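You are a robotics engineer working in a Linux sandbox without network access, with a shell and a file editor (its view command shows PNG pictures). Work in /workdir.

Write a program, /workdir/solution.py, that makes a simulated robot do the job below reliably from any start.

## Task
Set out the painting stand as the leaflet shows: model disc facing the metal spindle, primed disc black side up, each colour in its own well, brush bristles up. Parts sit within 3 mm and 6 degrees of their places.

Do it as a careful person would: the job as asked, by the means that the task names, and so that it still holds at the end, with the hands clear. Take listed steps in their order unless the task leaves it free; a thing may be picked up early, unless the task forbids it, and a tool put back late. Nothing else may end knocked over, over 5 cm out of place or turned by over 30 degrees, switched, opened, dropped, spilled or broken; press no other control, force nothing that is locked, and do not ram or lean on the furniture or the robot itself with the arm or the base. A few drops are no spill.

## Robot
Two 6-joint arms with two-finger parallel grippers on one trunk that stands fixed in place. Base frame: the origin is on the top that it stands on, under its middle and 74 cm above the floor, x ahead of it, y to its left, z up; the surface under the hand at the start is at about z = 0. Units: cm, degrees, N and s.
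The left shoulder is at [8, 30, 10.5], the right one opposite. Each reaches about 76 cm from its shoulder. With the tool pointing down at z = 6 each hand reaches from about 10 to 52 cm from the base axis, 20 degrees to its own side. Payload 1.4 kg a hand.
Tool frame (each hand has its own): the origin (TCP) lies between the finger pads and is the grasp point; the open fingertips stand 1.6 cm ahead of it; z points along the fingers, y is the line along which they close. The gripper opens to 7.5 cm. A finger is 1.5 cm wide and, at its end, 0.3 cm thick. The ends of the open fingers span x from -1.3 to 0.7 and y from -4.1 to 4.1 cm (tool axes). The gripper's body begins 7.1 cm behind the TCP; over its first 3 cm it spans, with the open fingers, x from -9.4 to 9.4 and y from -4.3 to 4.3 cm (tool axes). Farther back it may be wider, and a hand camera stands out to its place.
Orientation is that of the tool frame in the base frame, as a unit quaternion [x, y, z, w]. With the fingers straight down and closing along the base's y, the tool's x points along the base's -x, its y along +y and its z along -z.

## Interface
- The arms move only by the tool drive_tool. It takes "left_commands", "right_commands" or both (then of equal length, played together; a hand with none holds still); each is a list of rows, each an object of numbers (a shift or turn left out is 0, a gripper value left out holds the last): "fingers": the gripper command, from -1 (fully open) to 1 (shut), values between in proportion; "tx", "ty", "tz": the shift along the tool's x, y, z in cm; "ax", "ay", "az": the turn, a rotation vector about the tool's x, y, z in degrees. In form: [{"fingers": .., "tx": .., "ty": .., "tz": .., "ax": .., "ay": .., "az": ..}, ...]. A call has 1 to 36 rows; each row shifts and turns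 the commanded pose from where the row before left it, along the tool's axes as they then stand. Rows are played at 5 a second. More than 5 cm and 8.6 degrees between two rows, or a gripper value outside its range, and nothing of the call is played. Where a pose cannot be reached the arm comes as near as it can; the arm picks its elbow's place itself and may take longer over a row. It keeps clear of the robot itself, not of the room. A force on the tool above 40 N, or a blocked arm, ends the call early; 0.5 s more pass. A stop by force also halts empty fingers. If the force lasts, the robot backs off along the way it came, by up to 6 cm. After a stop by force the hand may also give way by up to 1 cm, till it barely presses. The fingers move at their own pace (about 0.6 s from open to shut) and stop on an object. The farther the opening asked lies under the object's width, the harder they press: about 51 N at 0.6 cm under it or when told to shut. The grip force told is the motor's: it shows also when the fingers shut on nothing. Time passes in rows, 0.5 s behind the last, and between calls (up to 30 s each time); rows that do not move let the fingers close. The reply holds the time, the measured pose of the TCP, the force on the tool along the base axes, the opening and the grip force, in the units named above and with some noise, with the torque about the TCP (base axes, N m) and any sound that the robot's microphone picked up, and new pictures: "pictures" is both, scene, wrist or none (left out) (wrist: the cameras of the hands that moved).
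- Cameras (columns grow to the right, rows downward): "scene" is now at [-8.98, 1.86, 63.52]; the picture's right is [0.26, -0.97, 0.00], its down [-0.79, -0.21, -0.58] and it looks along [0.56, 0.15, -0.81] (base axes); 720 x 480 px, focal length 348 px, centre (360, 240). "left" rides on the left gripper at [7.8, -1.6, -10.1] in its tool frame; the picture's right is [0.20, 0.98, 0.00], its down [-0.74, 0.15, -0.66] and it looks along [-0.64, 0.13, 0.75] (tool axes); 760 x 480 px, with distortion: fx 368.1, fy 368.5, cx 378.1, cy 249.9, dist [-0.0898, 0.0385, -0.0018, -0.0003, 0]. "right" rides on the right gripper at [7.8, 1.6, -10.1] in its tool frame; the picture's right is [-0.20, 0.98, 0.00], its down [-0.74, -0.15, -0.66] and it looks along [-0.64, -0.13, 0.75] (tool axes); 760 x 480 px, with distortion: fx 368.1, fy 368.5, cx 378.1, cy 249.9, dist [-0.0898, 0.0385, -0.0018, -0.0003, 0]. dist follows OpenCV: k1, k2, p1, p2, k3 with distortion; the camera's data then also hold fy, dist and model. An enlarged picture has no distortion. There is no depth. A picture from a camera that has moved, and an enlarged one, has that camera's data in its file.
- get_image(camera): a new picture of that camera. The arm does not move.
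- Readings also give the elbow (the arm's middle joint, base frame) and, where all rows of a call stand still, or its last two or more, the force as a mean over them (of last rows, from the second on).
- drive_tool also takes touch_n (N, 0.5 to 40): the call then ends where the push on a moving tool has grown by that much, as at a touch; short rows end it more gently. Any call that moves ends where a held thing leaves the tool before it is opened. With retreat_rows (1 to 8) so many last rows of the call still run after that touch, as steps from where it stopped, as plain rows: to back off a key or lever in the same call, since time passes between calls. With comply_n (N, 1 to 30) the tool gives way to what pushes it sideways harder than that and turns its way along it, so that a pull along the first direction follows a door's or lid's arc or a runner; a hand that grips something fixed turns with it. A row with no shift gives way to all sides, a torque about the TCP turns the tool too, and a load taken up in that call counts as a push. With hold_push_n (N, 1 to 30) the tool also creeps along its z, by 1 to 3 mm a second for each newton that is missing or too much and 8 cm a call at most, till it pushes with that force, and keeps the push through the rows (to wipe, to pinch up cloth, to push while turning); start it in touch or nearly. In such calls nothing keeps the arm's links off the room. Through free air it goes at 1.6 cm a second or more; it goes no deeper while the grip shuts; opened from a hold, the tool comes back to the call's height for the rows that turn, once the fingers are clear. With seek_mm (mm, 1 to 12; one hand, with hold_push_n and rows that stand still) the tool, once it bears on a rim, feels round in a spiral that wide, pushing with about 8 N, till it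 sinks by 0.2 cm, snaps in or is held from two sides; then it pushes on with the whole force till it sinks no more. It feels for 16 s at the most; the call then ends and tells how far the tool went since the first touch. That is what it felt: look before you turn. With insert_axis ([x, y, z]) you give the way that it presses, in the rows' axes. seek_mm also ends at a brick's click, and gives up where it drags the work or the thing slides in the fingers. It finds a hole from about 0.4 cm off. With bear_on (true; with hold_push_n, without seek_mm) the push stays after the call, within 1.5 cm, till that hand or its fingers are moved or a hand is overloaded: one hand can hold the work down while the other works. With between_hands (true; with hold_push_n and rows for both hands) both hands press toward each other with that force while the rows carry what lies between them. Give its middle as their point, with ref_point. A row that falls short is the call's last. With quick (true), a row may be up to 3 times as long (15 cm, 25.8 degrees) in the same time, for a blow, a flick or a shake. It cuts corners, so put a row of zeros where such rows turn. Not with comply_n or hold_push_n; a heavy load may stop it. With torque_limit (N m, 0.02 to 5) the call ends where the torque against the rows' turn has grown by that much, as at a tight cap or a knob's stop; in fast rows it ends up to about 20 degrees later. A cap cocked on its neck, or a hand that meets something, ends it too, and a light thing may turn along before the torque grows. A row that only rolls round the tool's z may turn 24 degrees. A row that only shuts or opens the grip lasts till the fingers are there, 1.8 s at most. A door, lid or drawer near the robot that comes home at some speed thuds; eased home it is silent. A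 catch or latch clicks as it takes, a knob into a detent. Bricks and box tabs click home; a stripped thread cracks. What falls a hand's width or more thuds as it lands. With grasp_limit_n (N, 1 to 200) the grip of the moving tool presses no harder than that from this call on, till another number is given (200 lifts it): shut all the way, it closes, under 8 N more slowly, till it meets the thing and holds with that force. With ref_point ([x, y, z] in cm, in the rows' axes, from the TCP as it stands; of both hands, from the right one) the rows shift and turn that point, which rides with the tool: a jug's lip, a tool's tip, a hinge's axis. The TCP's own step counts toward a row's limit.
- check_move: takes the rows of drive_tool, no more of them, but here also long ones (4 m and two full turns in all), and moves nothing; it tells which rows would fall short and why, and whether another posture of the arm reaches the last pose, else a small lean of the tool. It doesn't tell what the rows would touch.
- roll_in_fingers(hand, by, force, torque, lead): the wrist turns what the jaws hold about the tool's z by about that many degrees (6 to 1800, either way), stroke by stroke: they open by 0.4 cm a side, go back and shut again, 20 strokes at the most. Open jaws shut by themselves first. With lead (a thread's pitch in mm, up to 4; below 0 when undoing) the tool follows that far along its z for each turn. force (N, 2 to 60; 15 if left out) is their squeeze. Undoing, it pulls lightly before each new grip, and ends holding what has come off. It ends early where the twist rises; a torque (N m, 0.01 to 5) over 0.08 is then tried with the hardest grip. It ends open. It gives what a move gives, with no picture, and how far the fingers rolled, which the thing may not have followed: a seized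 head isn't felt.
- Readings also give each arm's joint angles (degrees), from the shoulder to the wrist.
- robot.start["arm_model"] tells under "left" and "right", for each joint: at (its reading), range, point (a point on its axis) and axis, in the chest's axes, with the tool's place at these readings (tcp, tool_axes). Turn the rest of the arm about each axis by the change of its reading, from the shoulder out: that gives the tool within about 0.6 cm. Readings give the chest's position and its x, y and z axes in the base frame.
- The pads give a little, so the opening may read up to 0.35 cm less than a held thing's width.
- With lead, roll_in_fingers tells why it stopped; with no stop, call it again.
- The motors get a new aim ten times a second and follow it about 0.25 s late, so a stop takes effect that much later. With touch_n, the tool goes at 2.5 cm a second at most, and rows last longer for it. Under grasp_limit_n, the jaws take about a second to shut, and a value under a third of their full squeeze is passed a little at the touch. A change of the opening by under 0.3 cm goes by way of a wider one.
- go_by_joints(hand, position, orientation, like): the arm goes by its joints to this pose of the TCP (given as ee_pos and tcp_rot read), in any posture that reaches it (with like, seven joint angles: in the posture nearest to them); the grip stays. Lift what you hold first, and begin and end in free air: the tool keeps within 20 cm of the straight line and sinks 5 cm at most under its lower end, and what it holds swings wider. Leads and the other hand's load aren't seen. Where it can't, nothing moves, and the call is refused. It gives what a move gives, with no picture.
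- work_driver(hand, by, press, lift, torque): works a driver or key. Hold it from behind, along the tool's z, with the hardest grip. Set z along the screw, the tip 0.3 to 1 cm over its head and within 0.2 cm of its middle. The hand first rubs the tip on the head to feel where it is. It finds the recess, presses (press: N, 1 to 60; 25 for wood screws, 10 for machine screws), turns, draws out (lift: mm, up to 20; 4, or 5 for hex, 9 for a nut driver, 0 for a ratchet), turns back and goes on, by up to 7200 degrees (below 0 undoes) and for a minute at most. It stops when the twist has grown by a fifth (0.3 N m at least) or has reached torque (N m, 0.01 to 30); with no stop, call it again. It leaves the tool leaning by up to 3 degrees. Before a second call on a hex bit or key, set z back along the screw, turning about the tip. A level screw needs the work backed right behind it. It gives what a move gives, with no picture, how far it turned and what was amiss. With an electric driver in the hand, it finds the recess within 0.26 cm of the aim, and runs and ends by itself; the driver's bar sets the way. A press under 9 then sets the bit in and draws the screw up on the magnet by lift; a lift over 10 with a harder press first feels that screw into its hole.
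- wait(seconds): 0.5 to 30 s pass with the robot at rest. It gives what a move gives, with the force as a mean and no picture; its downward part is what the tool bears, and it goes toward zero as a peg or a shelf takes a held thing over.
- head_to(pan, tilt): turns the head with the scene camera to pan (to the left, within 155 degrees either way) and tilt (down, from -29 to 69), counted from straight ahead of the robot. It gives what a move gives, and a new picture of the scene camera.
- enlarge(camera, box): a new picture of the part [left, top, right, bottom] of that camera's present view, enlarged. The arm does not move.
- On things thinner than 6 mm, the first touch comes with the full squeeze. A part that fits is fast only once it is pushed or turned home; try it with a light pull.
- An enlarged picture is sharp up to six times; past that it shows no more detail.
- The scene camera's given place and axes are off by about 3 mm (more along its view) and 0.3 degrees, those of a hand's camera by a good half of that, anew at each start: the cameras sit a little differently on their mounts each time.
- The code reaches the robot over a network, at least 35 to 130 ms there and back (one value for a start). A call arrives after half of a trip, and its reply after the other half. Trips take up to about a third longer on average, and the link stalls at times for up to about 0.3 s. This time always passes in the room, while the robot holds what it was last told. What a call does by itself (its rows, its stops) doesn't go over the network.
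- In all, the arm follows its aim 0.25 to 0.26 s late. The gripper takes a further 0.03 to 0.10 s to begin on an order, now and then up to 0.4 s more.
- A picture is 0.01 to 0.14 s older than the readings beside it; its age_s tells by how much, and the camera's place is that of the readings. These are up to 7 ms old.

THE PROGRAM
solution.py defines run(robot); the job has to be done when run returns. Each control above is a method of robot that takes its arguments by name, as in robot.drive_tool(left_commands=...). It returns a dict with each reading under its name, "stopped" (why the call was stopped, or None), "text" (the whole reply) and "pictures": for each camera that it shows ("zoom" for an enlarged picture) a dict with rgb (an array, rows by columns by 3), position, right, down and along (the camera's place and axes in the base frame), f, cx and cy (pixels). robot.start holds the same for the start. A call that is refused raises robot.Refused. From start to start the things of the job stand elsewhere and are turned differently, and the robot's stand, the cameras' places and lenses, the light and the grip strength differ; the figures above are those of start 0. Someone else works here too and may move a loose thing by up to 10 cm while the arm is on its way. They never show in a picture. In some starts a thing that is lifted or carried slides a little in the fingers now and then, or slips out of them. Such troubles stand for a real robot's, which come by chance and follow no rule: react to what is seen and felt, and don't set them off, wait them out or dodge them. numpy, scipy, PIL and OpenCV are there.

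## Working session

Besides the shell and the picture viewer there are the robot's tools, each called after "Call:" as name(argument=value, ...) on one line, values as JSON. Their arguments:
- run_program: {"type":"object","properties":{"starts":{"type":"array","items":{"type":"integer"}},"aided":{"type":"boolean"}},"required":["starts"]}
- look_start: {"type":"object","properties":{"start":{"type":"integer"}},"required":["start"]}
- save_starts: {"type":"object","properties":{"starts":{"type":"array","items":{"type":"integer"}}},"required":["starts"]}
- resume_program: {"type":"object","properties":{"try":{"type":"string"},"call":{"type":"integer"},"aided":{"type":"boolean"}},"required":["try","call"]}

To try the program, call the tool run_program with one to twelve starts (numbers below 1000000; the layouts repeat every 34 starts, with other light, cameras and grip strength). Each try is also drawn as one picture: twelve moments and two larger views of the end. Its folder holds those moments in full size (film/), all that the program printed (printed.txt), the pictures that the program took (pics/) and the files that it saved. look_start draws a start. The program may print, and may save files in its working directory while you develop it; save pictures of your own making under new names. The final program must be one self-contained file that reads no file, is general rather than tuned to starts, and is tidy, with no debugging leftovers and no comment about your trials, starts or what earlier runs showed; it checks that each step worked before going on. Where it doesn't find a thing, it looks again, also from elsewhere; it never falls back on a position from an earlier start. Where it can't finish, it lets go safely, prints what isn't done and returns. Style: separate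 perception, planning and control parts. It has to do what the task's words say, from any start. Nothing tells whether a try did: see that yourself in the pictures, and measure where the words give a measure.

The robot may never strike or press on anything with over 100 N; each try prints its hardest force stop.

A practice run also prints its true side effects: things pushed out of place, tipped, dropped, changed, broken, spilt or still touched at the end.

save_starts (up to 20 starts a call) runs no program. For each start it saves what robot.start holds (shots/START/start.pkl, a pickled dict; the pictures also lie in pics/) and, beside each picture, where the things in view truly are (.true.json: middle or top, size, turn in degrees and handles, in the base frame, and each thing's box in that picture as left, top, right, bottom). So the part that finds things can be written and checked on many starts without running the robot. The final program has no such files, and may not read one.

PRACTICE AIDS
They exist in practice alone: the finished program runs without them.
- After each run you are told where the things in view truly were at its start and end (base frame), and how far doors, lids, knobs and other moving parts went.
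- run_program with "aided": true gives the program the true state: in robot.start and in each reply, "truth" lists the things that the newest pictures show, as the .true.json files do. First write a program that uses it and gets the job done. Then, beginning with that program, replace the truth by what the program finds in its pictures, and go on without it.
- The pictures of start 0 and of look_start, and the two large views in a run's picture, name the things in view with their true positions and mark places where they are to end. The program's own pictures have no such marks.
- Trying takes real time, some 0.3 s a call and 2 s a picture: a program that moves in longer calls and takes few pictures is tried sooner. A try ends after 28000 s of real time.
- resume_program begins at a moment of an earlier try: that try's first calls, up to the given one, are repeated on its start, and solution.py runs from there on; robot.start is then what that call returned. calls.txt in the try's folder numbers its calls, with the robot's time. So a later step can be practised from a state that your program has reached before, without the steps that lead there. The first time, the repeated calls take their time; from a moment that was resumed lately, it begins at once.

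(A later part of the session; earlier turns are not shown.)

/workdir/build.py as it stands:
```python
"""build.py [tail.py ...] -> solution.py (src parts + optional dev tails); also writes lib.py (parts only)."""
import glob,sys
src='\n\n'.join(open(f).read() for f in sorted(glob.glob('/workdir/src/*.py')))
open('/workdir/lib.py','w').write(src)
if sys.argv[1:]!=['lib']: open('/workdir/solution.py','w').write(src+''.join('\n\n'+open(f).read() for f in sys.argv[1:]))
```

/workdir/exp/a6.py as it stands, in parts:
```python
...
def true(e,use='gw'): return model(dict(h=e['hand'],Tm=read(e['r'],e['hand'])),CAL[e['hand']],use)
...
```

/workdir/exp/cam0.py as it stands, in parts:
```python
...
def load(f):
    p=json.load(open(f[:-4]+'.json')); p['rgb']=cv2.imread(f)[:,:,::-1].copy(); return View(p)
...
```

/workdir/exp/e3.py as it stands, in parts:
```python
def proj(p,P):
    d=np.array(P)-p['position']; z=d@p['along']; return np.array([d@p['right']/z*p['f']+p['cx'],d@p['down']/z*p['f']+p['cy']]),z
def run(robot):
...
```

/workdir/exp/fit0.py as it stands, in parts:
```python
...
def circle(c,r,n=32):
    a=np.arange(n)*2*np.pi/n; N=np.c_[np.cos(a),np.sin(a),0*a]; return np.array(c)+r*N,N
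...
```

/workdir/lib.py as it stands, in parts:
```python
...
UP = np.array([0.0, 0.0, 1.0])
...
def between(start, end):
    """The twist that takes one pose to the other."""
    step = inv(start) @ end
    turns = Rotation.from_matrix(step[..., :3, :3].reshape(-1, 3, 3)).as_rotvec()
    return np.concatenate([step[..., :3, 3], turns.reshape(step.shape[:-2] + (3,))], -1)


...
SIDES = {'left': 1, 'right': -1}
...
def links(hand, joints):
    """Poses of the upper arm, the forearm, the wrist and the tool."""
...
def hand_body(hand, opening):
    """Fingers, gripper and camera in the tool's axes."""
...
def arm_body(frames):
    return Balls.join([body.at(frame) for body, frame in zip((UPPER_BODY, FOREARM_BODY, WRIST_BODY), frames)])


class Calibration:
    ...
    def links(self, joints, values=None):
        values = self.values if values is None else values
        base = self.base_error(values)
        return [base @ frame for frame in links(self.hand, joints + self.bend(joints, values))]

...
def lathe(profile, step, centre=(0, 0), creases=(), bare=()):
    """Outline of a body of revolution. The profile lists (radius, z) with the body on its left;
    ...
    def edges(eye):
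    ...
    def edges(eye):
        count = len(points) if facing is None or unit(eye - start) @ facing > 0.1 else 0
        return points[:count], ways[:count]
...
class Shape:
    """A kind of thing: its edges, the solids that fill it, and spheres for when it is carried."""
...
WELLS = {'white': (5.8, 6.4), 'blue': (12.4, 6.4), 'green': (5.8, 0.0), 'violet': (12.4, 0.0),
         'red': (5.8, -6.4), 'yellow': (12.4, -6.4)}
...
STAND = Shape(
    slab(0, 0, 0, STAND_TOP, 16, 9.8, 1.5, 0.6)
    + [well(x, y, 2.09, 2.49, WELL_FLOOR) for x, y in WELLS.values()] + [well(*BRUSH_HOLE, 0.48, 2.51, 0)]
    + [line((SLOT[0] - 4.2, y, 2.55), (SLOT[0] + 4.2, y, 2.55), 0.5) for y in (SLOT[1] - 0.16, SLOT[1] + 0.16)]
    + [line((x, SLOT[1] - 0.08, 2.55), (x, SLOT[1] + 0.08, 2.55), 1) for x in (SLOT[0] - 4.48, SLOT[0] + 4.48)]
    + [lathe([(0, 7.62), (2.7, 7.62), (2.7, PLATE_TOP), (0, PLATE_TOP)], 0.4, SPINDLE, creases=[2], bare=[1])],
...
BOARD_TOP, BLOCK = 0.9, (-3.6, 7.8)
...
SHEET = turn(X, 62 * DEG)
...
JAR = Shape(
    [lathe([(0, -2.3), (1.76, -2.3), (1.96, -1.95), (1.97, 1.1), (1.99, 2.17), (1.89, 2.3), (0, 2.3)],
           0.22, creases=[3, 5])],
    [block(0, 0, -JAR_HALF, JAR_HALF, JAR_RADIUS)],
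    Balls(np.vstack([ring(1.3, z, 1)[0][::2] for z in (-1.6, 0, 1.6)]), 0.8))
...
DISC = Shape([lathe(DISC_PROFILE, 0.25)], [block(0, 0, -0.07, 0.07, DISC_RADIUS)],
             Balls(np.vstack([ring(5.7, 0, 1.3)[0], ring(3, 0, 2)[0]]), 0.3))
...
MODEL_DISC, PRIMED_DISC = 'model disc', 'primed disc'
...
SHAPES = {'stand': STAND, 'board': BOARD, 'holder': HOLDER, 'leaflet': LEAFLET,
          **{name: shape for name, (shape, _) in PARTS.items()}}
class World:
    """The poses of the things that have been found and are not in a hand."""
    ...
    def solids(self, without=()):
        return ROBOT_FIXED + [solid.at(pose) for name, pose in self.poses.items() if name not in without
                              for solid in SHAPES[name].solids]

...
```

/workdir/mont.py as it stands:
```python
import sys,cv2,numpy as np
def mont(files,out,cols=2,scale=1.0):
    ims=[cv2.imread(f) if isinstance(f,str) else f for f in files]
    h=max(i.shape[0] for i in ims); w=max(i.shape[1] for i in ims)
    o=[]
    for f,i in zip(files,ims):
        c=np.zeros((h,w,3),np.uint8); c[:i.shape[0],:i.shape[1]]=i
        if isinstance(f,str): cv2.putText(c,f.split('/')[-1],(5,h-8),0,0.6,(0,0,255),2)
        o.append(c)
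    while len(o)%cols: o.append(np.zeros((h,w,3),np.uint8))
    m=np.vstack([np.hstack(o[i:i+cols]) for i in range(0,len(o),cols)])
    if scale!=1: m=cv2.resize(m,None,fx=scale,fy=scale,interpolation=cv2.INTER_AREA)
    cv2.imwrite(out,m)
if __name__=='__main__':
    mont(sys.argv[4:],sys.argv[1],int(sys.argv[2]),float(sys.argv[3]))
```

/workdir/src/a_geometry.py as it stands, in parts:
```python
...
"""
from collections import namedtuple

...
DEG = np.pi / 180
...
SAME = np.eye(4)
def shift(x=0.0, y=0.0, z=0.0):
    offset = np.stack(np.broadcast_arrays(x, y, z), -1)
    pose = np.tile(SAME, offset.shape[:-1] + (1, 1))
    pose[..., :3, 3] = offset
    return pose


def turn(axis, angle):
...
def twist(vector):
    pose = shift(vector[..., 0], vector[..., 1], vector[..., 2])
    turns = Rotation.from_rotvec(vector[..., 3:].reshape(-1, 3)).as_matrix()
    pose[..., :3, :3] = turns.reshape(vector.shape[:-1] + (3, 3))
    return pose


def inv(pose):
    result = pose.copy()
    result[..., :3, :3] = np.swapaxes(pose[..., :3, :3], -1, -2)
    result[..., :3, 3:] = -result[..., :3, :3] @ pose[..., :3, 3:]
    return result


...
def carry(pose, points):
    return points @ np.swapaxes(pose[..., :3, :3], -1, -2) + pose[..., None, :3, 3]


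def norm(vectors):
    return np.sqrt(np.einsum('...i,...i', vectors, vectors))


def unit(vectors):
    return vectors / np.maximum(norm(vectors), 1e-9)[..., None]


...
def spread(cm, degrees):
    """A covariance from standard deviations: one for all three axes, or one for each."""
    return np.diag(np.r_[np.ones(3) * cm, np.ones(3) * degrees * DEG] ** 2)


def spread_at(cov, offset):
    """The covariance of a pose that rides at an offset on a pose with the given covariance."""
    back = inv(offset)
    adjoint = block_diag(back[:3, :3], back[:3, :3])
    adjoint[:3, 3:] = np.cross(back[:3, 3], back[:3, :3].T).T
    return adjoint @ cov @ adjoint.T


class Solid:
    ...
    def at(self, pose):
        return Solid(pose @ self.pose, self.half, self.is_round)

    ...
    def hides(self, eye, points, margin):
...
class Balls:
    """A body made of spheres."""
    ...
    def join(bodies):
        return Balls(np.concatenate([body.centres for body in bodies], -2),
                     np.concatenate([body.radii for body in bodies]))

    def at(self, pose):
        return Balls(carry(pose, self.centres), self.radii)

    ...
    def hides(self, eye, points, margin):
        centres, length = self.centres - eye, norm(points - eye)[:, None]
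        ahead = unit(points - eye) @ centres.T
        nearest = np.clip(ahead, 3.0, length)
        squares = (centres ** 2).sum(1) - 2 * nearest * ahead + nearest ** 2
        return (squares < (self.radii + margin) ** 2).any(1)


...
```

View /workdir/v/m.png

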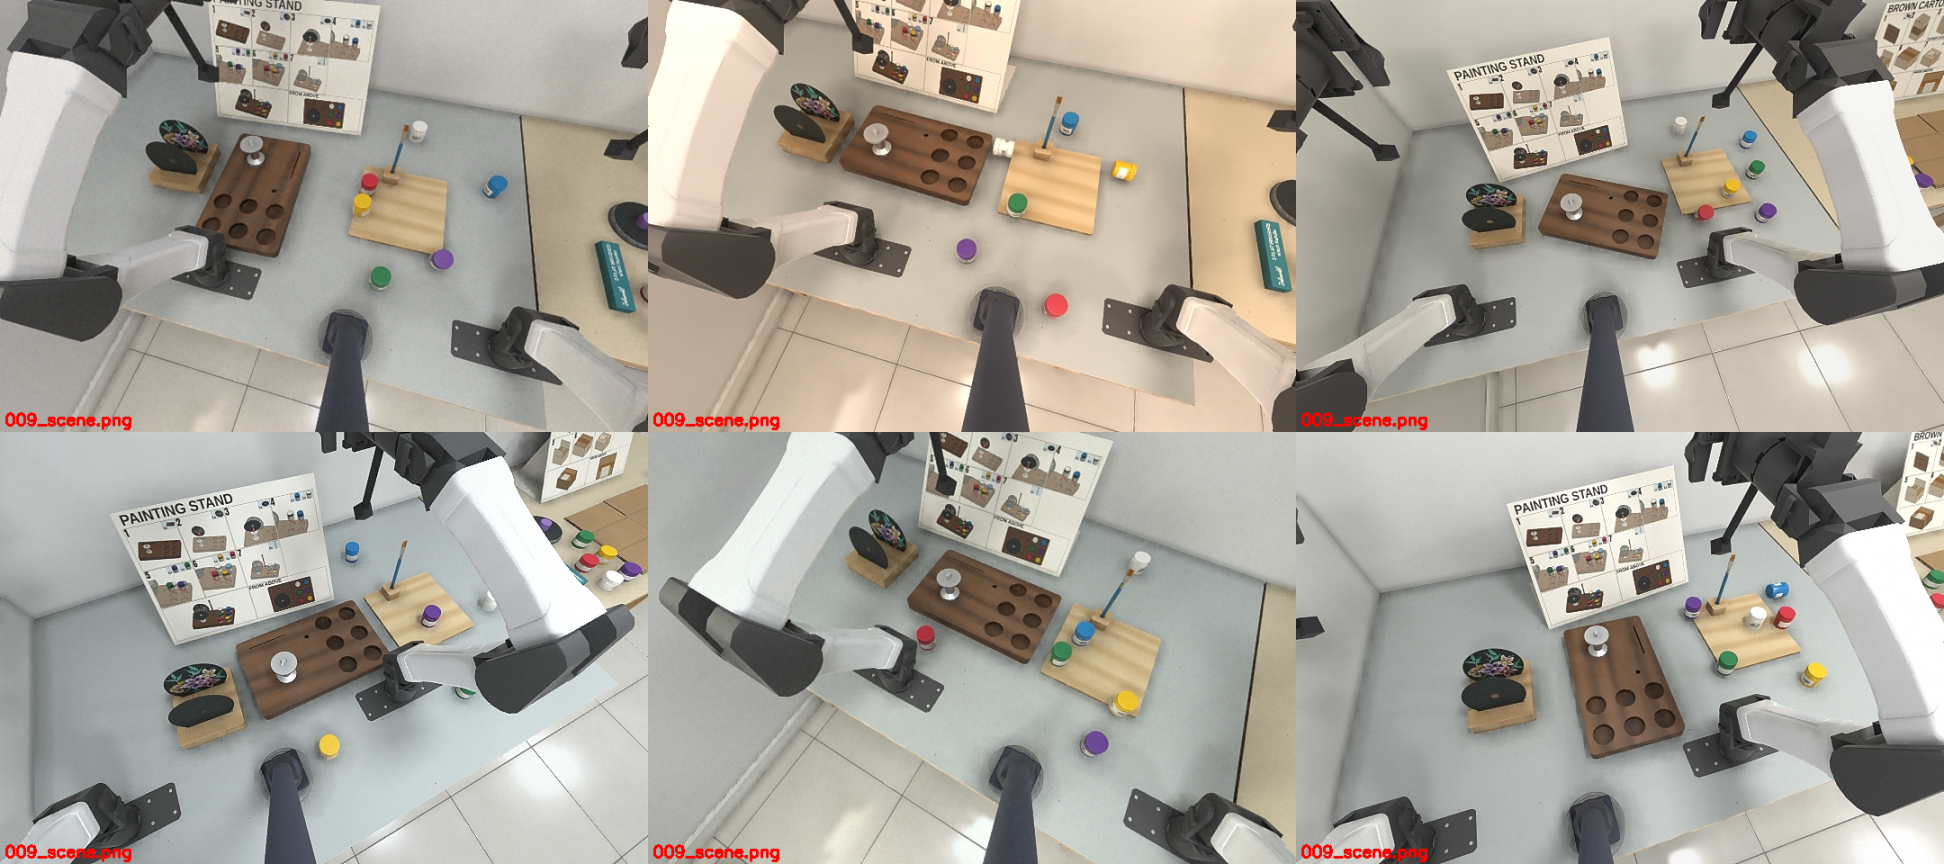

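```bash
cd /workdir
sed -i 's/^from collections import namedtuple$/from collections import namedtuple\nfrom functools import cached_property/' src/a_geometry.py
cat > src/d_fitting.py <<'E'
# ======================================================================================
# Perception: fitting a shape to a picture
# ======================================================================================

# Quality is the share of the visible edges that the picture bears out; shown is the visible share.
Sighting = namedtuple('Sighting', 'pose cov camera camera_cov quality shown')
EDGE_DIRECTIONS = 8


def camera_pose(picture):
    left, _, right = np.linalg.svd(np.c_[picture['right'], picture['down'], picture['along']])
    pose = shift(*picture['position'])
    pose[:3, :3] = left @ right
    return pose


def sample(image, pixels):
    grid = np.atleast_2d(pixels[..., 0]).astype(np.float32), np.atleast_2d(pixels[..., 1]).astype(np.float32)
    values = cv2.remap(image, *grid, cv2.INTER_LINEAR, borderMode=cv2.BORDER_REPLICATE)
    return values.reshape(pixels.shape[:-1] + image.shape[2:])


class View:
    """A picture, the pose of its camera with that pose's covariance, and the arms in its way."""

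    def __init__(self, picture, pose, cov, cover):
        self.rgb, self.pose, self.cov, self.cover = picture['rgb'], pose, cov, list(cover)
        self.size = np.array(self.rgb.shape[1::-1])
        self.focal = np.array([picture['f'], picture.get('fy', picture['f'])])
        self.centre = np.array([picture['cx'], picture['cy']]) - 0.5
        self.distortion = picture.get('dist')
        self.edge_levels = {}

    def pixels(self, points):
        """Pixels of points that are given in the camera's axes."""
        flat = points[..., :2] / np.maximum(points[..., 2:], 0.5)
        if self.distortion is not None:
            k1, k2, p1, p2 = self.distortion[:4]
            square = (flat ** 2).sum(-1, keepdims=True)
            flat = flat * (1 + square * (k1 + square * k2) + 2 * flat @ [[p2], [p1]]) + square * [p2, p1]
        return flat * self.focal + self.centre

    def project(self, points):
        return self.pixels(carry(inv(self.pose), points))

    def on_level(self, pixels, z):
        """Where the sight lines through pixels of an undistorted picture reach a height."""
        flat = (pixels - self.centre) / self.focal
        rays = flat @ self.pose[:3, :2].T + self.pose[:3, 2]
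        return self.pose[:3, 3] + rays * (z - self.pose[2, 3]) / np.minimum(rays[..., 2:], -0.01)

    def sees(self, points, solids=()):
        local = carry(inv(self.pose), points)
        pixels = self.pixels(local)
        shows = (local[:, 2] > 2) & (pixels > 3).all(1) & (pixels < self.size - 4).all(1)
        for bodies, margin in ((self.cover, 0.15), (solids, -0.06)):
            for body in bodies:
                shows[shows] = ~body.hides(self.pose[:3, 3], points[shows], margin)
        return shows

    def visible_edges(self, shape, relative, solids):
        """The edges that show of a shape with this pose in the camera's axes, and their share."""
        points, ways = shape.edges(inv(relative)[:3, 3])
        shows = self.sees(carry(self.pose @ relative, points), solids)
        return points[shows], ways[shows], shows.mean()

    def outline(self, relative, points, ways):
        """Pixels of edge points, and the edges' directions in the picture."""
        pixels = self.pixels(carry(relative, points))
        return pixels, unit(self.pixels(carry(relative, points + 0.01 * ways)) - pixels)

    @cached_property
    def lab(self):
        lab = cv2.cvtColor(self.rgb.astype(np.float32) / 255, cv2.COLOR_RGB2Lab)
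        return cv2.GaussianBlur(lab, (0, 0), 0.8) * np.float32([1, 1.3, 1.3])

    @cached_property
    def faintest_edge(self):
        return max(0.7, 1.6 * np.median(norm(self.lab[::4, 1::4] - self.lab[::4, ::4])))

    @cached_property
    def edge_maps(self):
        """For each direction, how surely an edge runs that way through each pixel."""
        dx, dy = (cv2.Sobel(self.lab, -1, *order, scale=1 / 8) for order in ((1, 0), (0, 1)))
        xx, xy, yy = (np.einsum('ijk,ijk->ij', a, b) for a, b in ((dx, dx), (dx, dy), (dy, dy)))
        angles = np.arange(EDGE_DIRECTIONS, dtype=np.float32)[:, None, None] * np.pi / EDGE_DIRECTIONS
        c, s = np.cos(angles), np.sin(angles)
        across = np.sqrt(np.abs(xx * s * s - 2 * c * s * xy + yy * c * c))
        strength = across - 1.5 * np.roll(across, EDGE_DIRECTIONS // 2, 0)
        return np.ascontiguousarray(np.clip(strength / self.faintest_edge / 2 - 0.4, 0, 1).transpose(1, 2, 0))

    def edge_score(self, pixels, ways, level):
        """How well outlines agree with the picture's edges, within about 2 ** level pixels."""
        cell = 2 ** level
        if level not in self.edge_levels:
            maps = cv2.resize(self.edge_maps, tuple(self.size // cell), interpolation=cv2.INTER_LINEAR) if not level \
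                else np.dstack([cv2.resize(part, tuple(self.size // cell), interpolation=cv2.INTER_AREA)
                                for part in np.dsplit(self.edge_maps, 2)])
            maps = np.minimum(cv2.GaussianBlur(maps, (0, 0), 1.0) * cell * 1.3, 1)
            self.edge_levels[level] = np.pad(maps - 0.6 * maps.mean(2, keepdims=True), ((1, 1), (1, 1), (0, 0)))
        maps = self.edge_levels[level]
        cells = np.clip((pixels + 0.5) * (self.size // cell) / self.size + 1, 0, self.size // cell + 1).astype(int)
        turns = np.rint(np.arctan2(ways[..., 1], ways[..., 0]) / np.pi * EDGE_DIRECTIONS).astype(int)
        return maps[cells[..., 1], cells[..., 0], turns % EDGE_DIRECTIONS].mean(-1)

    def nearest_edges(self, pixels, ways, reach):
        """How far across each outline point the picture has an edge, and whether it has one."""
        steps = np.arange(-reach - 1, reach + 1.01, 0.5)
        across = pixels[:, None] + steps[:, None] * (ways[:, None, ::-1] * [1, -1])
        profiles = np.mean([sample(self.lab, across + k * ways[:, None]) for k in (-2, -1, 0, 1, 2)], 0)
        slopes = norm(profiles[:, 2:] - profiles[:, :-2]) / self.faintest_edge
        before, here, after = slopes[:, :-2], slopes[:, 1:-1], slopes[:, 2:]
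        peaks = (here > before) & (here >= after) & (here > 1)
        best = np.arange(len(pixels)), (peaks * np.minimum(here, 5) * np.exp(-(steps[2:-2] / reach) ** 2)).argmax(1)
        bend = np.minimum(before[best] - 2 * here[best] + after[best], -1e-6)
        return steps[2:-2][best[1]] + np.clip((before[best] - after[best]) / bend, -1, 1) / 4, peaks[best]


def search(view, shape, seeds, cov, solids):
    """Samples ever closer round the seeds. Gives the best few, each with its pose in the camera's axes."""
    rng = np.random.default_rng(0)
    trials = [(0.0, seed, inv(view.pose) @ seed) for seed in seeds] * int(np.ceil(3 / len(seeds)))
    for scale in 0.55 ** np.arange(8):
        results, scatter = [], 0
        for _, seed, relative in trials:
            points, ways, shown = view.visible_edges(shape, relative, solids)
            if len(points) < 12:
                continue
            thinned = slice(None, None, len(points) // 120 + 1)
            steps = scale * rng.multivariate_normal(np.zeros(6), cov + spread_at(view.cov, relative), 300)
            steps[0] = 0
            poses = relative @ twist(steps)
            pixels, ways = view.outline(poses, points[thinned], ways[thinned])
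            scatter = scatter or np.median(norm(pixels - pixels[0]))
            scores = view.edge_score(pixels, ways, int(np.clip(np.log2(scatter / 2.5), 0, 4)))
            results.append((scores.max() * min(1, 2 * shown), seed, poses[scores.argmax()]))
        trials = sorted(results, key=lambda result: -result[0])[:max(3, len(results) * 6 // 10)]
        if scatter < 3:
            break
    return [trial[1:] for trial in trials[:4]]


def refine(view, shape, seed, cov, relative, solids):
    """Draws the outline onto the picture's edges by moving both the thing and the camera."""
    prior = block_diag(cov, view.cov) + 1e-10 * np.eye(12)
    state, nudges = np.zeros(12), np.vstack([np.zeros(12), 1e-5 * np.eye(12)])
    for reach in (6, 4, 3, 3):
        points, ways, shown = view.visible_edges(shape, relative, solids)
        if len(points) < 12:
            return Sighting(seed, cov, view.pose, view.cov, 0.0, shown)
        pixels, ways = view.outline(relative, points, ways)
        offsets, found = view.nearest_edges(pixels, ways, reach)
        error = np.hypot(0.35, 0.015 * view.focal[0] / carry(relative, points)[:, 2])
        misses = offsets
        for _ in range(4):
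            states = state + nudges
            poses = inv(view.pose @ twist(states[:, 6:])) @ seed @ twist(states[:, :6])
            moved = ((view.pixels(carry(poses, points)) - pixels) * ways[:, ::-1] * [1, -1]).sum(-1)
            slopes = (moved[1:] - moved[0]) / 1e-5
            weights = found / (error ** 2 + (misses * 2 / reach) ** 2) * min(1, 25 / len(points))
            posterior = np.linalg.inv((slopes * weights) @ slopes.T + np.linalg.inv(prior))
            step = posterior @ (slopes @ (weights * (offsets - moved[0])) - np.linalg.solve(prior, state))
            state, misses = state + step, offsets - moved[0] - step @ slopes
        pose, camera = seed @ twist(state[:6]), view.pose @ twist(state[6:])
        relative = inv(camera) @ pose
    strain = max(0.0, state @ np.linalg.solve(prior, state) - 12) / 100
    quality = np.mean(found & (np.abs(misses) < 2.5 * error)) - strain
    return Sighting(pose, posterior[:6, :6], camera, posterior[6:, 6:], quality, shown)


def locate(view, shape, seeds, cov, solids=()):
    """The best fit of a shape that lies near one of the seed poses."""
    sightings = [refine(view, shape, seed, cov, relative, solids)
                 for seed, relative in search(view, shape, seeds, cov, solids)]
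    return max(sightings, key=lambda sighting: sighting.quality * min(1, 2 * sighting.shown),
               default=Sighting(seeds[0], cov, view.pose, view.cov, 0.0, 0.0))
E
python3 build.py lib
cat > dev.py <<'E'
import pickle,json,time,glob,sys
from lib import *
from mont import mont
np.set_printoptions(precision=2,suppress=True,linewidth=180)
NAMES={'painting stand':'stand','paint jar board':'board','twin disc holder':'holder','painting stand leaflet':'leaflet','model flower disc':MODEL_DISC,'primed black disc':PRIMED_DISC,'blue flat brush':'brush',**{c+' paint jar':c for c in WELLS}}
def true_pose(t):
    n=NAMES[t['name']]; c=t['centre']; R=turn(Z,t['yaw']*DEG)
    if n in('stand','board','holder'): return shift(c[0],c[1],0.)@R
    if n=='leaflet': return shift(c[0],c[1],0.)@R@shift(y=-9.55)
    return shift(*map(float,c))@R@turn(X,t['tilt']*DEG)
def truths(l): return {NAMES[t['name']]:true_pose(t) for t in l if t['name'] in NAMES}
def draw(view,shape,rel,solids=(),im=None,col=(0,255,0)):
    im=view.rgb[:,:,::-1].copy() if im is None else im
    p,w,_=view.visible_edges(shape,rel,solids)
    if len(p):
        u,t=view.outline(rel,p,w); off,ok=view.nearest_edges(u,t,3)
        for a,o in zip(u,ok&(abs(off)<1.4)): cv2.circle(im,tuple((a*4).round().astype(int)),5,col if o else (0,0,255),-1,cv2.LINE_AA,2)
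    return im
def show(view,shape,s,solids=(),im=None): return draw(view,shape,inv(s.camera)@s.pose,solids,im)
def loadpic(f):
    p=json.load(open(f[:-4]+'.json')); p['rgb']=cv2.imread(f)[:,:,::-1].copy(); return p
E
cat > t1.py <<'E'
from dev import *
ims={}
for st in (35,40,47,48,52,54,55,59,60,66):
    log=pickle.load(open(f'runs/007_start{st}/log.pkl','rb')); L={e['tag']:e for e in log}
    W=World(); W.poses=truths(L['scene']['r']['truth'])
    cover=[]
    for h in SIDES:
        fr=links(h,np.array([0,-35,105,20,0,0])*DEG); cover.append(Balls.join([arm_body(fr),hand_body(h,7.5).at(fr[3])]))
    corr=SAME; out=[]
    for tn,n in NAMES.items():
        if tn not in L: continue
        p=L[tn]['r']['pictures']['zoom']; t0=time.time()
        v=View(p,corr@camera_pose(p),spread((.3,.3,.5),.3) if n=='stand' else spread(.05,.05),cover)
        cov=spread(.03,.1) if n=='stand' else spread((1,1,.1),(.3,.3,3)) if n in('board','holder','leaflet') else spread(.5,(5,5,0))
        so=W.solids([n]); s=locate(v,SHAPES[n],[W.poses[n]],cov,so)
        if n=='stand': corr=s.camera@inv(v.pose)
        out.append(f"{n[:5]} {s.quality:.2f} {norm(s.pose[:3,3]-W.poses[n][:3,3]):.2f}")
        ims[st,n]=show(v,SHAPES[n],s,so)
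    print(st,' | '.join(out),round(time.time()-t0,2))
mont([ims[40,n] for n in ('stand','board','holder','leaflet',MODEL_DISC,PRIMED_DISC,'brush','white','violet')],'v/m.png',3,.9)
E
python3 t1.py
```

```text
35 stand 1.00 0.00 | board 0.77 0.20 | holde 1.00 0.28 | leafl 0.68 0.22 | model 1.00 0.30 | prime 1.00 0.29 | brush 0.99 0.15 | white 0.97 0.40 | blue 0.91 0.58 | green 0.92 0.50 | viole 0.94 0.39 | red 0.91 0.40 | yello 0.93 0.74 0.27
40 stand 1.00 0.00 | leafl 0.73 0.32 | model 0.85 0.33 | prime 0.77 0.28 | brush 0.93 0.35 | white 0.89 0.95 | blue 0.89 0.71 | green 0.81 0.30 | viole 0.67 0.39 | red 0.91 0.46 | yello 0.91 0.84 0.28
47 stand 1.00 0.00 | leafl 0.82 0.27 | model 0.77 0.41 | prime 0.77 0.38 | brush 0.98 0.70 | white 0.84 0.40 | blue 0.87 0.34 | green 0.92 0.34 | viole 0.87 0.24 | red 0.86 0.25 | yello 0.97 0.20 0.23
48 stand 1.00 0.00 | board 0.81 0.53 | holde 1.00 0.24 | model 1.00 0.39 | prime 1.00 0.40 | brush 0.91 0.14 | white 0.87 0.76 | blue 0.89 0.45 | green 0.93 0.51 | viole 0.91 0.49 | red 0.48 0.53 | yello 0.94 0.68 0.61
52 stand 1.00 0.00 | board 0.80 0.15 | holde 1.00 0.27 | leafl 0.65 0.30 | model 1.00 0.37 | prime 0.99 0.36 | brush 1.00 0.13 | white 0.94 0.40 | blue 0.91 0.28 | green 0.92 0.41 | viole 0.87 0.46 | red 0.93 0.42 | yello 0.94 0.66 0.3
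54 stand 0.98 0.00 | leafl 0.65 0.19 | model 0.81 0.32 | prime 0.82 0.33 | brush 0.88 0.23 | white 0.82 0.34 | blue 0.90 0.48 | green 0.00 0.00 | viole 0.86 0.44 | yello 0.77 0.15 0.34
55 stand 0.98 0.00 | board 0.88 0.56 | holde 1.00 0.19 | leafl 0.64 0.34 | model 1.00 0.40 | prime 0.99 0.37 | brush 0.93 0.21 | white 0.88 0.94 | blue 0.79 0.41 | green 0.92 0.47 | viole 0.92 0.30 | red 0.88 0.39 | yello 0.93 0.47 0.26
59 stand 0.99 0.00 | board 0.85 0.29 | holde 0.98 0.21 | model 0.98 0.34 | prime 1.00 0.35 | brush 0.93 0.22 | white 0.89 0.88 | blue 0.92 0.45 | green 0.90 0.31 | viole 0.92 0.46 | red 0.87 0.32 | yello 0.92 0.39 0.28
60 stand 0.99 0.00 | leafl 0.79 0.21 | model 0.79 0.41 | prime 0.77 0.33 | brush 0.97 0.53 | white 0.91 0.62 | blue 0.93 0.45 | green 0.88 0.33 | viole 0.83 0.15 | red 0.97 0.37 | yello 0.91 0.60 0.27
66 stand 0.99 0.00 | board 0.78 0.26 | holde 0.98 0.15 | leafl 0.65 0.38 | model 1.00 0.30 | prime 0.99 0.30 | brush 0.92 0.25 | white 0.94 0.91 | blue 0.99 0.32 | green 0.95 0.64 | viole 0.90 0.50 | red 0.92 0.44 | yello 0.90 0.57 0.28Traceback (most recent call last):
  File "/workdir/t1.py", line 20, in <module>
    mont([ims[40,n] for n in ('stand','board','holder','leaflet',MODEL_DISC,PRIMED_DISC,'brush','white','violet')],'v/m.png',3,.9)
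          ~~~^^^^^^
KeyError: (40, 'board')
```

View /workdir/v/m.png

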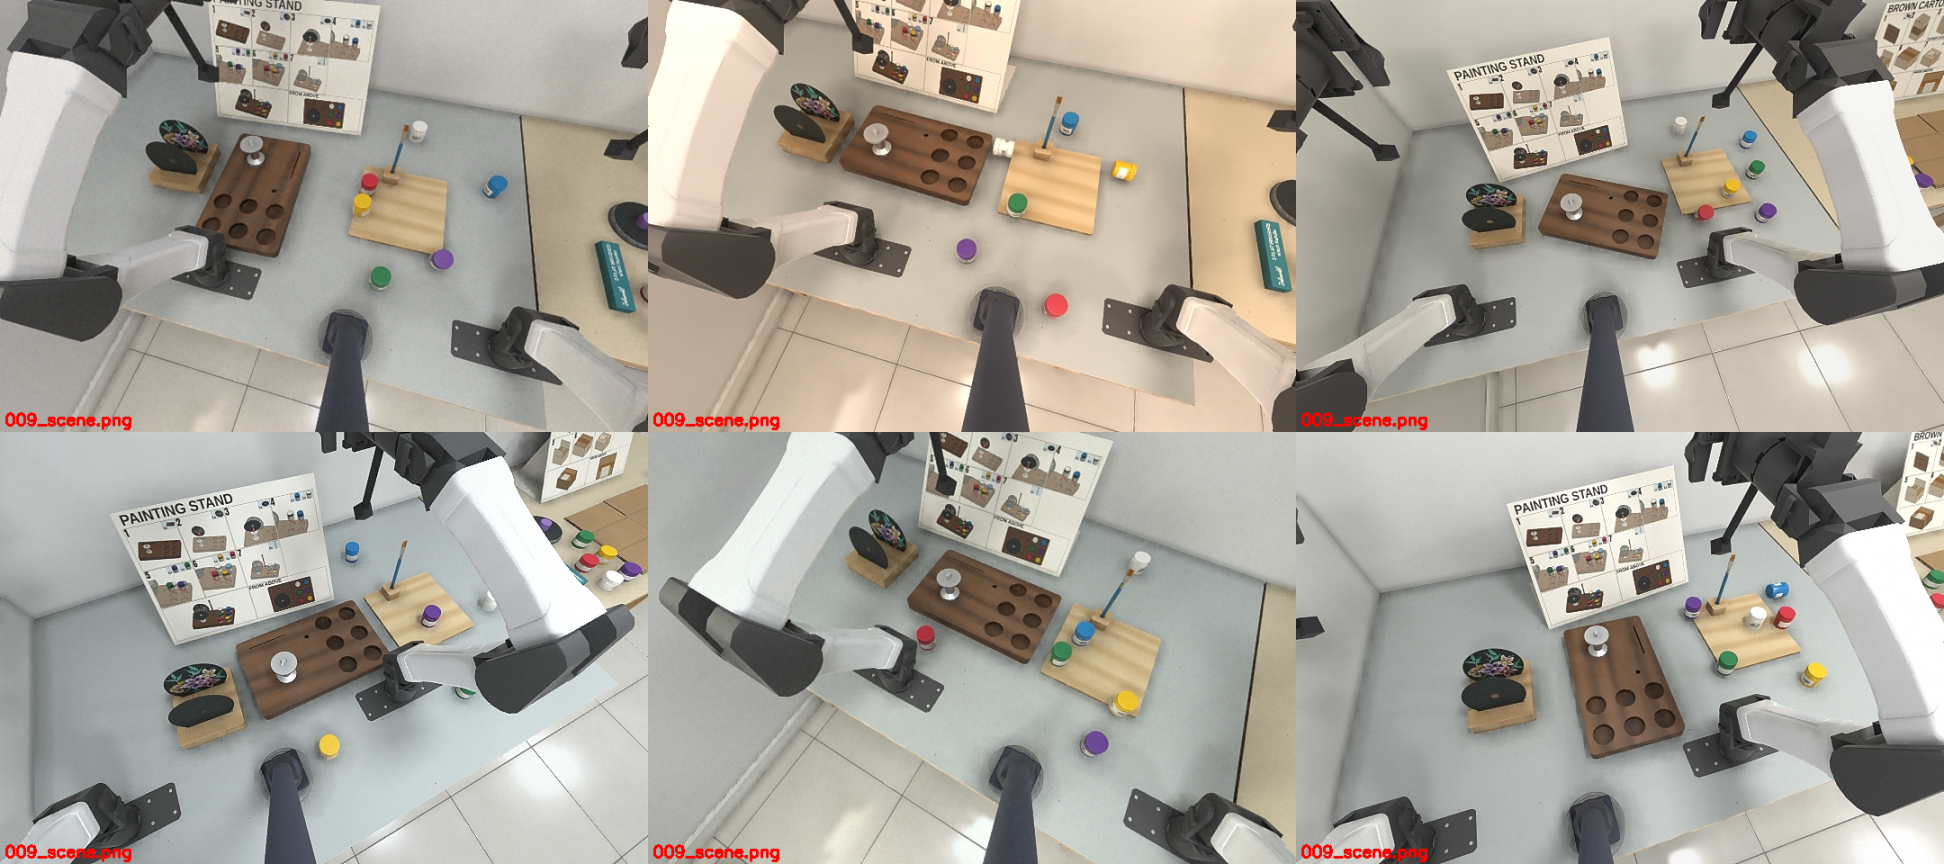

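```bash
cd /workdir && sed -i "s/ims\[40,n\]/ims[52,n]/; s/'white','violet')/'white','blue')/; s/W.poses=truths(L\['scene'\]\['r'\]\['truth'\])/W.poses={**truths(json.load(open(f'shots\/{st%34}\/pics\/000_scene.true.json'))['things']),**truths(L['scene']['r']['truth'])}/; s/{norm(s.pose\[:3,3\]-W.poses\[n\]\[:3,3\]):.2f}/{s.pose[2,3]-W.poses[n][2,3]:.2f}/" t1.py && python3 t1.py | cut -c1-250 | head -4
```

```text
35 stand 1.00 0.00 | board 0.77 -0.11 | holde 1.00 -0.22 | leafl 0.68 0.10 | model 1.00 -0.29 | prime 1.00 -0.27 | brush 0.99 -0.04 | white 0.97 0.28 | blue 0.91 0.48 | green 0.92 0.28 | viole 0.94 0.30 | red 0.91 0.34 | yello 0.93 0.51 0.3
40 stand 1.00 0.00 | leafl 0.73 0.09 | model 1.00 -0.29 | prime 1.00 -0.28 | brush 0.98 -0.41 | white 0.89 0.45 | blue 0.89 0.32 | green 0.81 0.24 | viole 0.67 0.21 | red 0.91 0.26 | yello 0.91 0.59 0.3
47 stand 1.00 -0.00 | leafl 0.82 0.08 | model 1.00 -0.32 | prime 1.00 -0.35 | brush 0.99 -0.37 | white 0.82 0.28 | blue 0.87 0.26 | green 0.92 0.32 | viole 0.87 0.13 | red 0.86 -0.02 | yello 0.97 0.02 0.34
48 stand 1.00 0.00 | board 0.81 0.12 | holde 1.00 -0.18 | model 1.00 -0.32 | prime 1.00 -0.33 | brush 0.91 -0.13 | white 0.87 0.33 | blue 0.89 0.15 | green 0.93 0.20 | viole 0.91 0.23 | red 0.48 -0.47 | yello 0.94 0.38 0.29
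```

View /workdir/v/m.png

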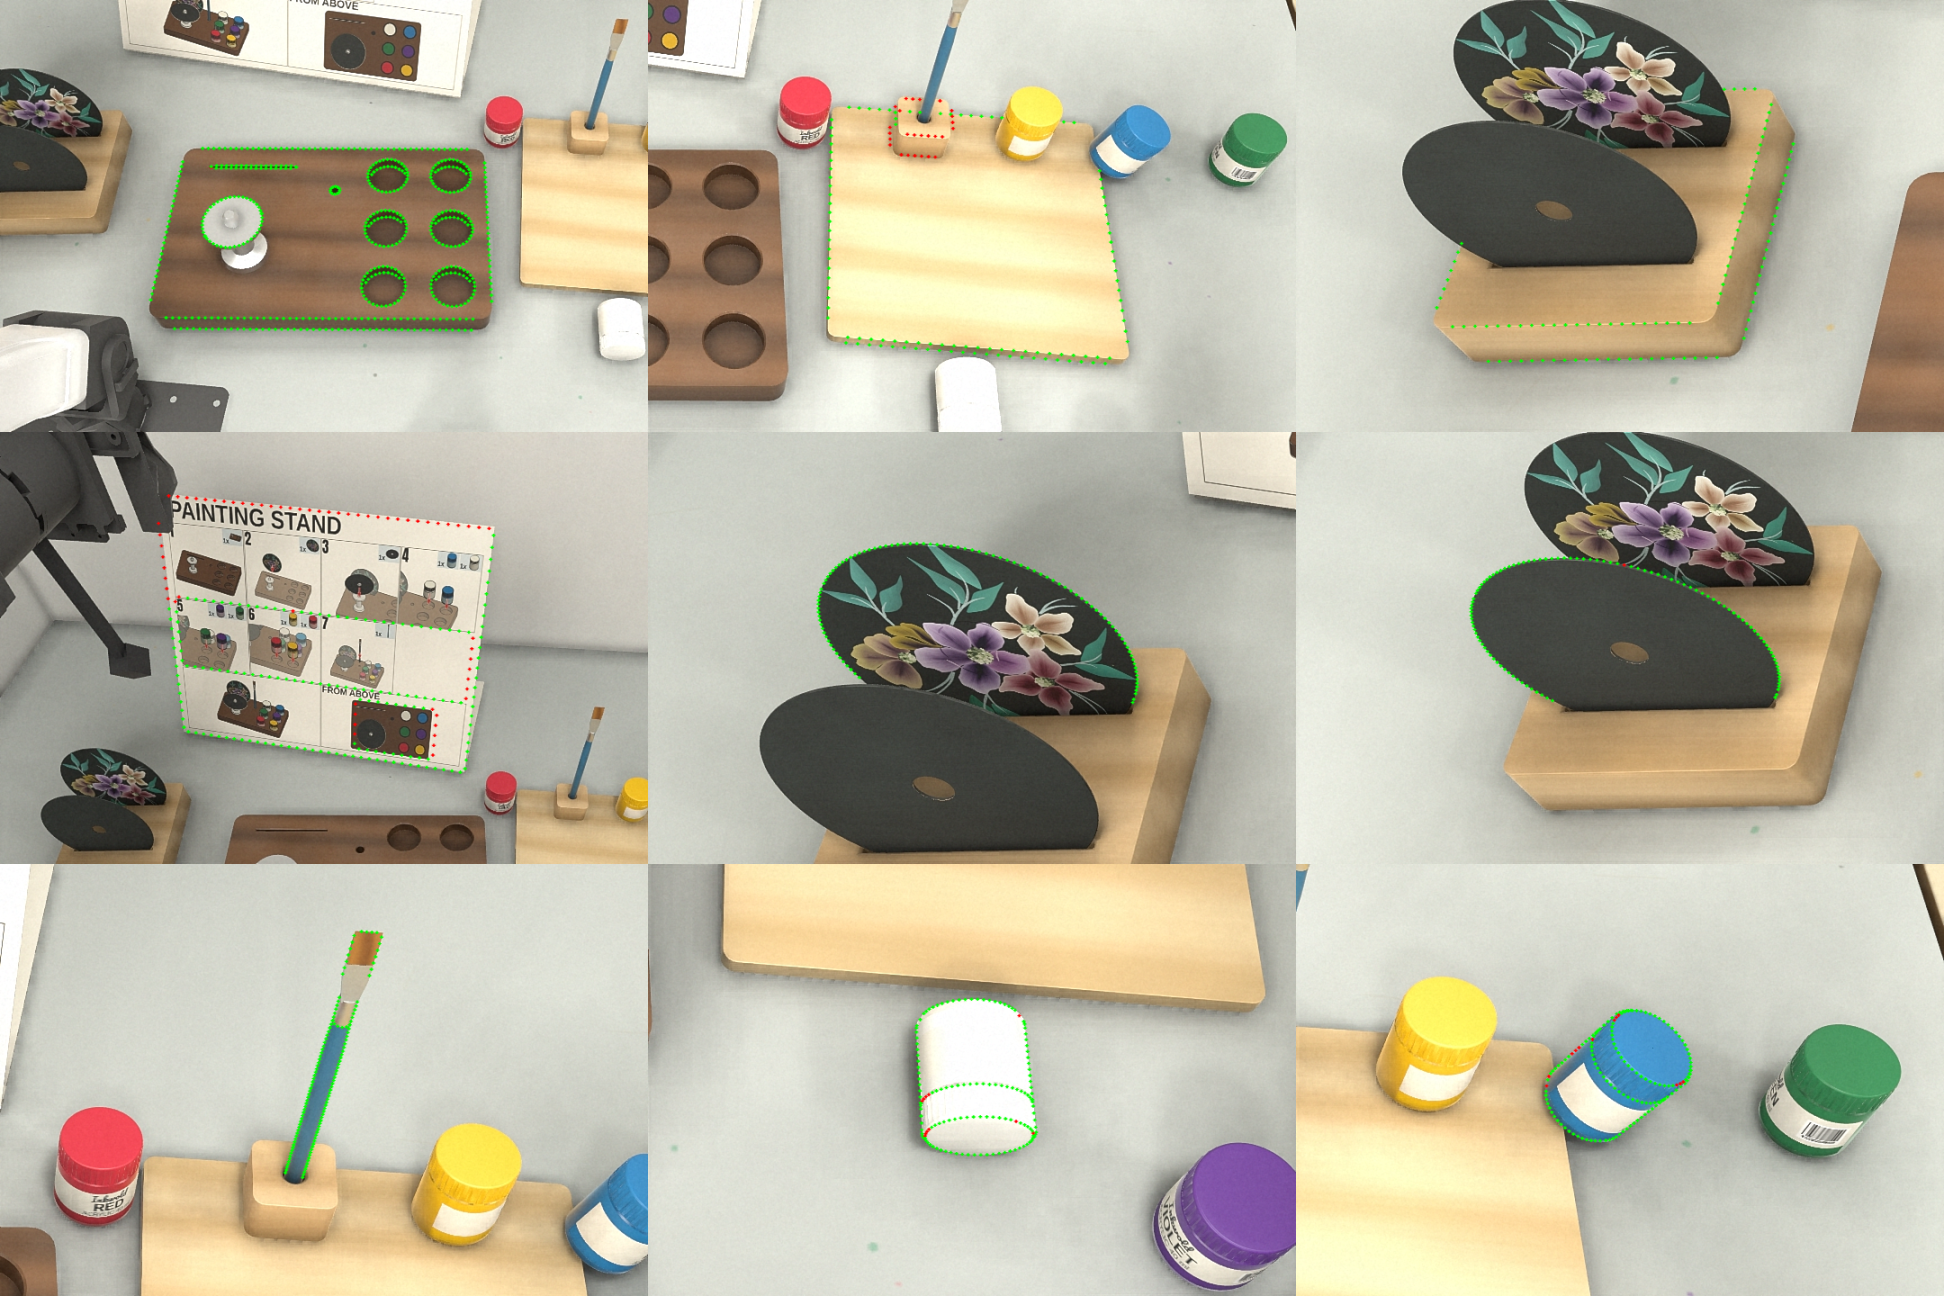

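```bash
cd /workdir && cat > t2.py <<'E'
from dev import *
import lib
D=[];cs=[]
for st in (35,40,47,48,52,54,55,59,60,66):
    log=pickle.load(open(f'runs/007_start{st}/log.pkl','rb')); L={e['tag']:e for e in log}
    W=World(); W.poses={**truths(json.load(open(f'shots/{st%34}/pics/000_scene.true.json'))['things']),**truths(L['scene']['r']['truth'])}
    cover=[]
    for h in SIDES:
        fr=links(h,np.array([0,-35,105,20,0,0])*DEG); cover.append(Balls.join([arm_body(fr),hand_body(h,7.5).at(fr[3])]))
    p=L['painting stand']['r']['pictures']['zoom']; v=View(p,camera_pose(p),spread(1,1),cover)
    s=locate(v,STAND,[W.poses['stand']],spread((.03,.03,0),(0,0,.3)),W.solids(['stand'])); corr=s.camera@inv(v.pose); cs.append(between(v.pose,s.camera))
    for tn,n in NAMES.items():
        if tn in L: p=L[tn]['r']['pictures']['zoom']; D.append((st,n,p,corr@camera_pose(p),cover,W))
cs=np.array(cs)*[1,1,1,57.3,57.3,57.3]; print(cs.mean(0),cs.std(0),np.sqrt(np.diag(s.camera_cov))*[1,1,1,57.3,57.3,57.3])
def resid(n0,shape,cov):
    out=[]
    for st,n,p,T,cover,W in D:
        if SHAPES[n] is not SHAPES[n0]: continue
        v=View(p,T,spread(.01,.01),cover); so=W.solids([n]); s=locate(v,shape,[W.poses[n]],cov,so)
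        if s.quality<.5: continue
        rel=inv(s.camera)@s.pose; P,w,_=v.visible_edges(shape,rel,so); u,t=v.outline(rel,P,w); off,ok=v.nearest_edges(u,t,4)
        nn=t[:,::-1]*[1,-1]; rad=unit(P*[1,1,0])
        J=np.stack([((v.pixels(carry(rel,P+.01*d))-u)*nn).sum(1)*100 for d in (rad,UP)],1)
        out.append(np.c_[P,off,ok,J])
    return np.vstack(out)
o=resid('red',JAR,spread((.4,.4,.03),(1,1,0)))
key=np.round(o[:,2],2)
for k in np.unique(key):
    m=key==k; a=o[m&(o[:,4]>0)]
    if len(a)<40: continue
    w=np.ones(len(a))
    for i in range(10):
        x=np.linalg.solve((a[:,5:].T*w)@a[:,5:]+np.eye(2)*50,(a[:,5:].T*w)@a[:,3]); w=1/(1+((a[:,3]-a[:,5:]@x)/.6)**2)
    print(k,m.sum(),round(o[m,4].mean(),2),np.round(x*10,2),'mm',round(np.median(abs(a[:,3]-a[:,5:]@x)),2))
for R,h in ((6,.06),(5.98,.06),(5.98,.03),(5.96,.06)):
    sh=Shape([lathe([(0,-h),(R,-h),(R,h),(0,h)],.25)],[]); dz=[]
    for st,n,p,T,cover,W in D[:70]:
        if SHAPES[n] is DISC: s=locate(View(p,T,spread(.01,.01),cover),sh,[W.poses[n]],spread(.5,(3,3,0)),W.solids([n])); dz.append(np.r_[s.pose[:3,3]-W.poses[n][:3,3],s.pose[2,2]*57.3])
    print(R,h,np.mean(dz,0),np.std(dz,0))
ims=[]
for st,n,p,T,cover,W in D:
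    if (st,n) in ((52,'leaflet'),(52,'brush')):
        v=View(p,T,0,cover)
        F,xr,yr,k=(W.poses[n]@SHEET,(-23,23),(-2,32),20) if n=='leaflet' else (W.poses['board']@shift(*BLOCK,3.5),(-4,4),(-4,4),80)
        x,y=np.meshgrid(np.arange(*xr,1/k),np.arange(*yr[::-1],-1/k)); im=sample(v.rgb,v.project(carry(F,np.stack([x,y,0*x],-1))))[:,:,::-1].copy()
        for a in range(*xr):
            for b in range(*yr): cv2.circle(im,((a-xr[0])*k,(yr[1]-b)*k),3 if a%5==b%5==0 else 1,(255,0,0),-1)
        ims.append(im)
mont(ims,'v/m.png',2)
E
python3 t2.py
```

```text
[ 0.07  0.06  0.06  0.06 -0.   -0.12] [0.15 0.17 0.27 0.16 0.2  0.31] [0.29 0.21 0.07 0.17 0.24 0.25]
-2.3 599 0.99 [0.2  0.05] mm 0.26
-2.12 85 1.0 [ 0.11 -0.06] mm 0.83
-1.95 820 0.99 [0.15 0.27] mm 0.32
-1.83 110 1.0 [ 0.04 -0.  ] mm 0.43
-1.6 110 1.0 [ 0.06 -0.  ] mm 0.34
-1.36 110 1.0 [ 0.13 -0.  ] mm 0.29
-1.13 110 1.0 [ 0.12 -0.  ] mm 0.39
-0.89 110 1.0 [ 0.12 -0.  ] mm 0.32
-0.66 110 1.0 [ 0.11 -0.  ] mm 0.31
-0.43 110 1.0 [ 0.08 -0.  ] mm 0.33
-0.19 110 1.0 [ 0.09 -0.  ] mm 0.43
0.04 109 1.0 [-0.03  0.  ] mm 0.77
0.28 109 1.0 [-0.26  0.  ] mm 0.76
0.51 109 1.0 [-0.23  0.  ] mm 0.64
0.75 109 1.0 [-0.19  0.  ] mm 0.37
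0.98 109 1.0 [-0.09  0.  ] mm 0.22
1.1 1490 0.99 [ 0.04 -0.01] mm 0.24
1.23 109 1.0 [ 0.01 -0.  ] mm 0.16
1.5 109 1.0 [ 0.05 -0.  ] mm 0.15
1.77 108 1.0 [ 0.01 -0.  ] mm 0.13
2.04 108 1.0 [-0.11  0.  ] mm 0.2
2.17 1052 1.0 [-0.35  0.79] mm 0.18
2.3 2766 0.98 [0.34 0.11] mm 0.39
6 0.06 [ 0.05  0.06 -0.31  2.64] [0.12 0.05 0.02 0.13]
5.98 0.06 [-0.07 -0.06 -0.13  2.64] [0.12 0.03 0.02 0.13]
5.98 0.03 [-0.12 -0.1  -0.07  2.86] [0.12 0.03 0.01 0.12]
5.96 0.06 [-0.2  -0.18  0.05  2.64] [0.13 0.06 0.02 0.13]
```

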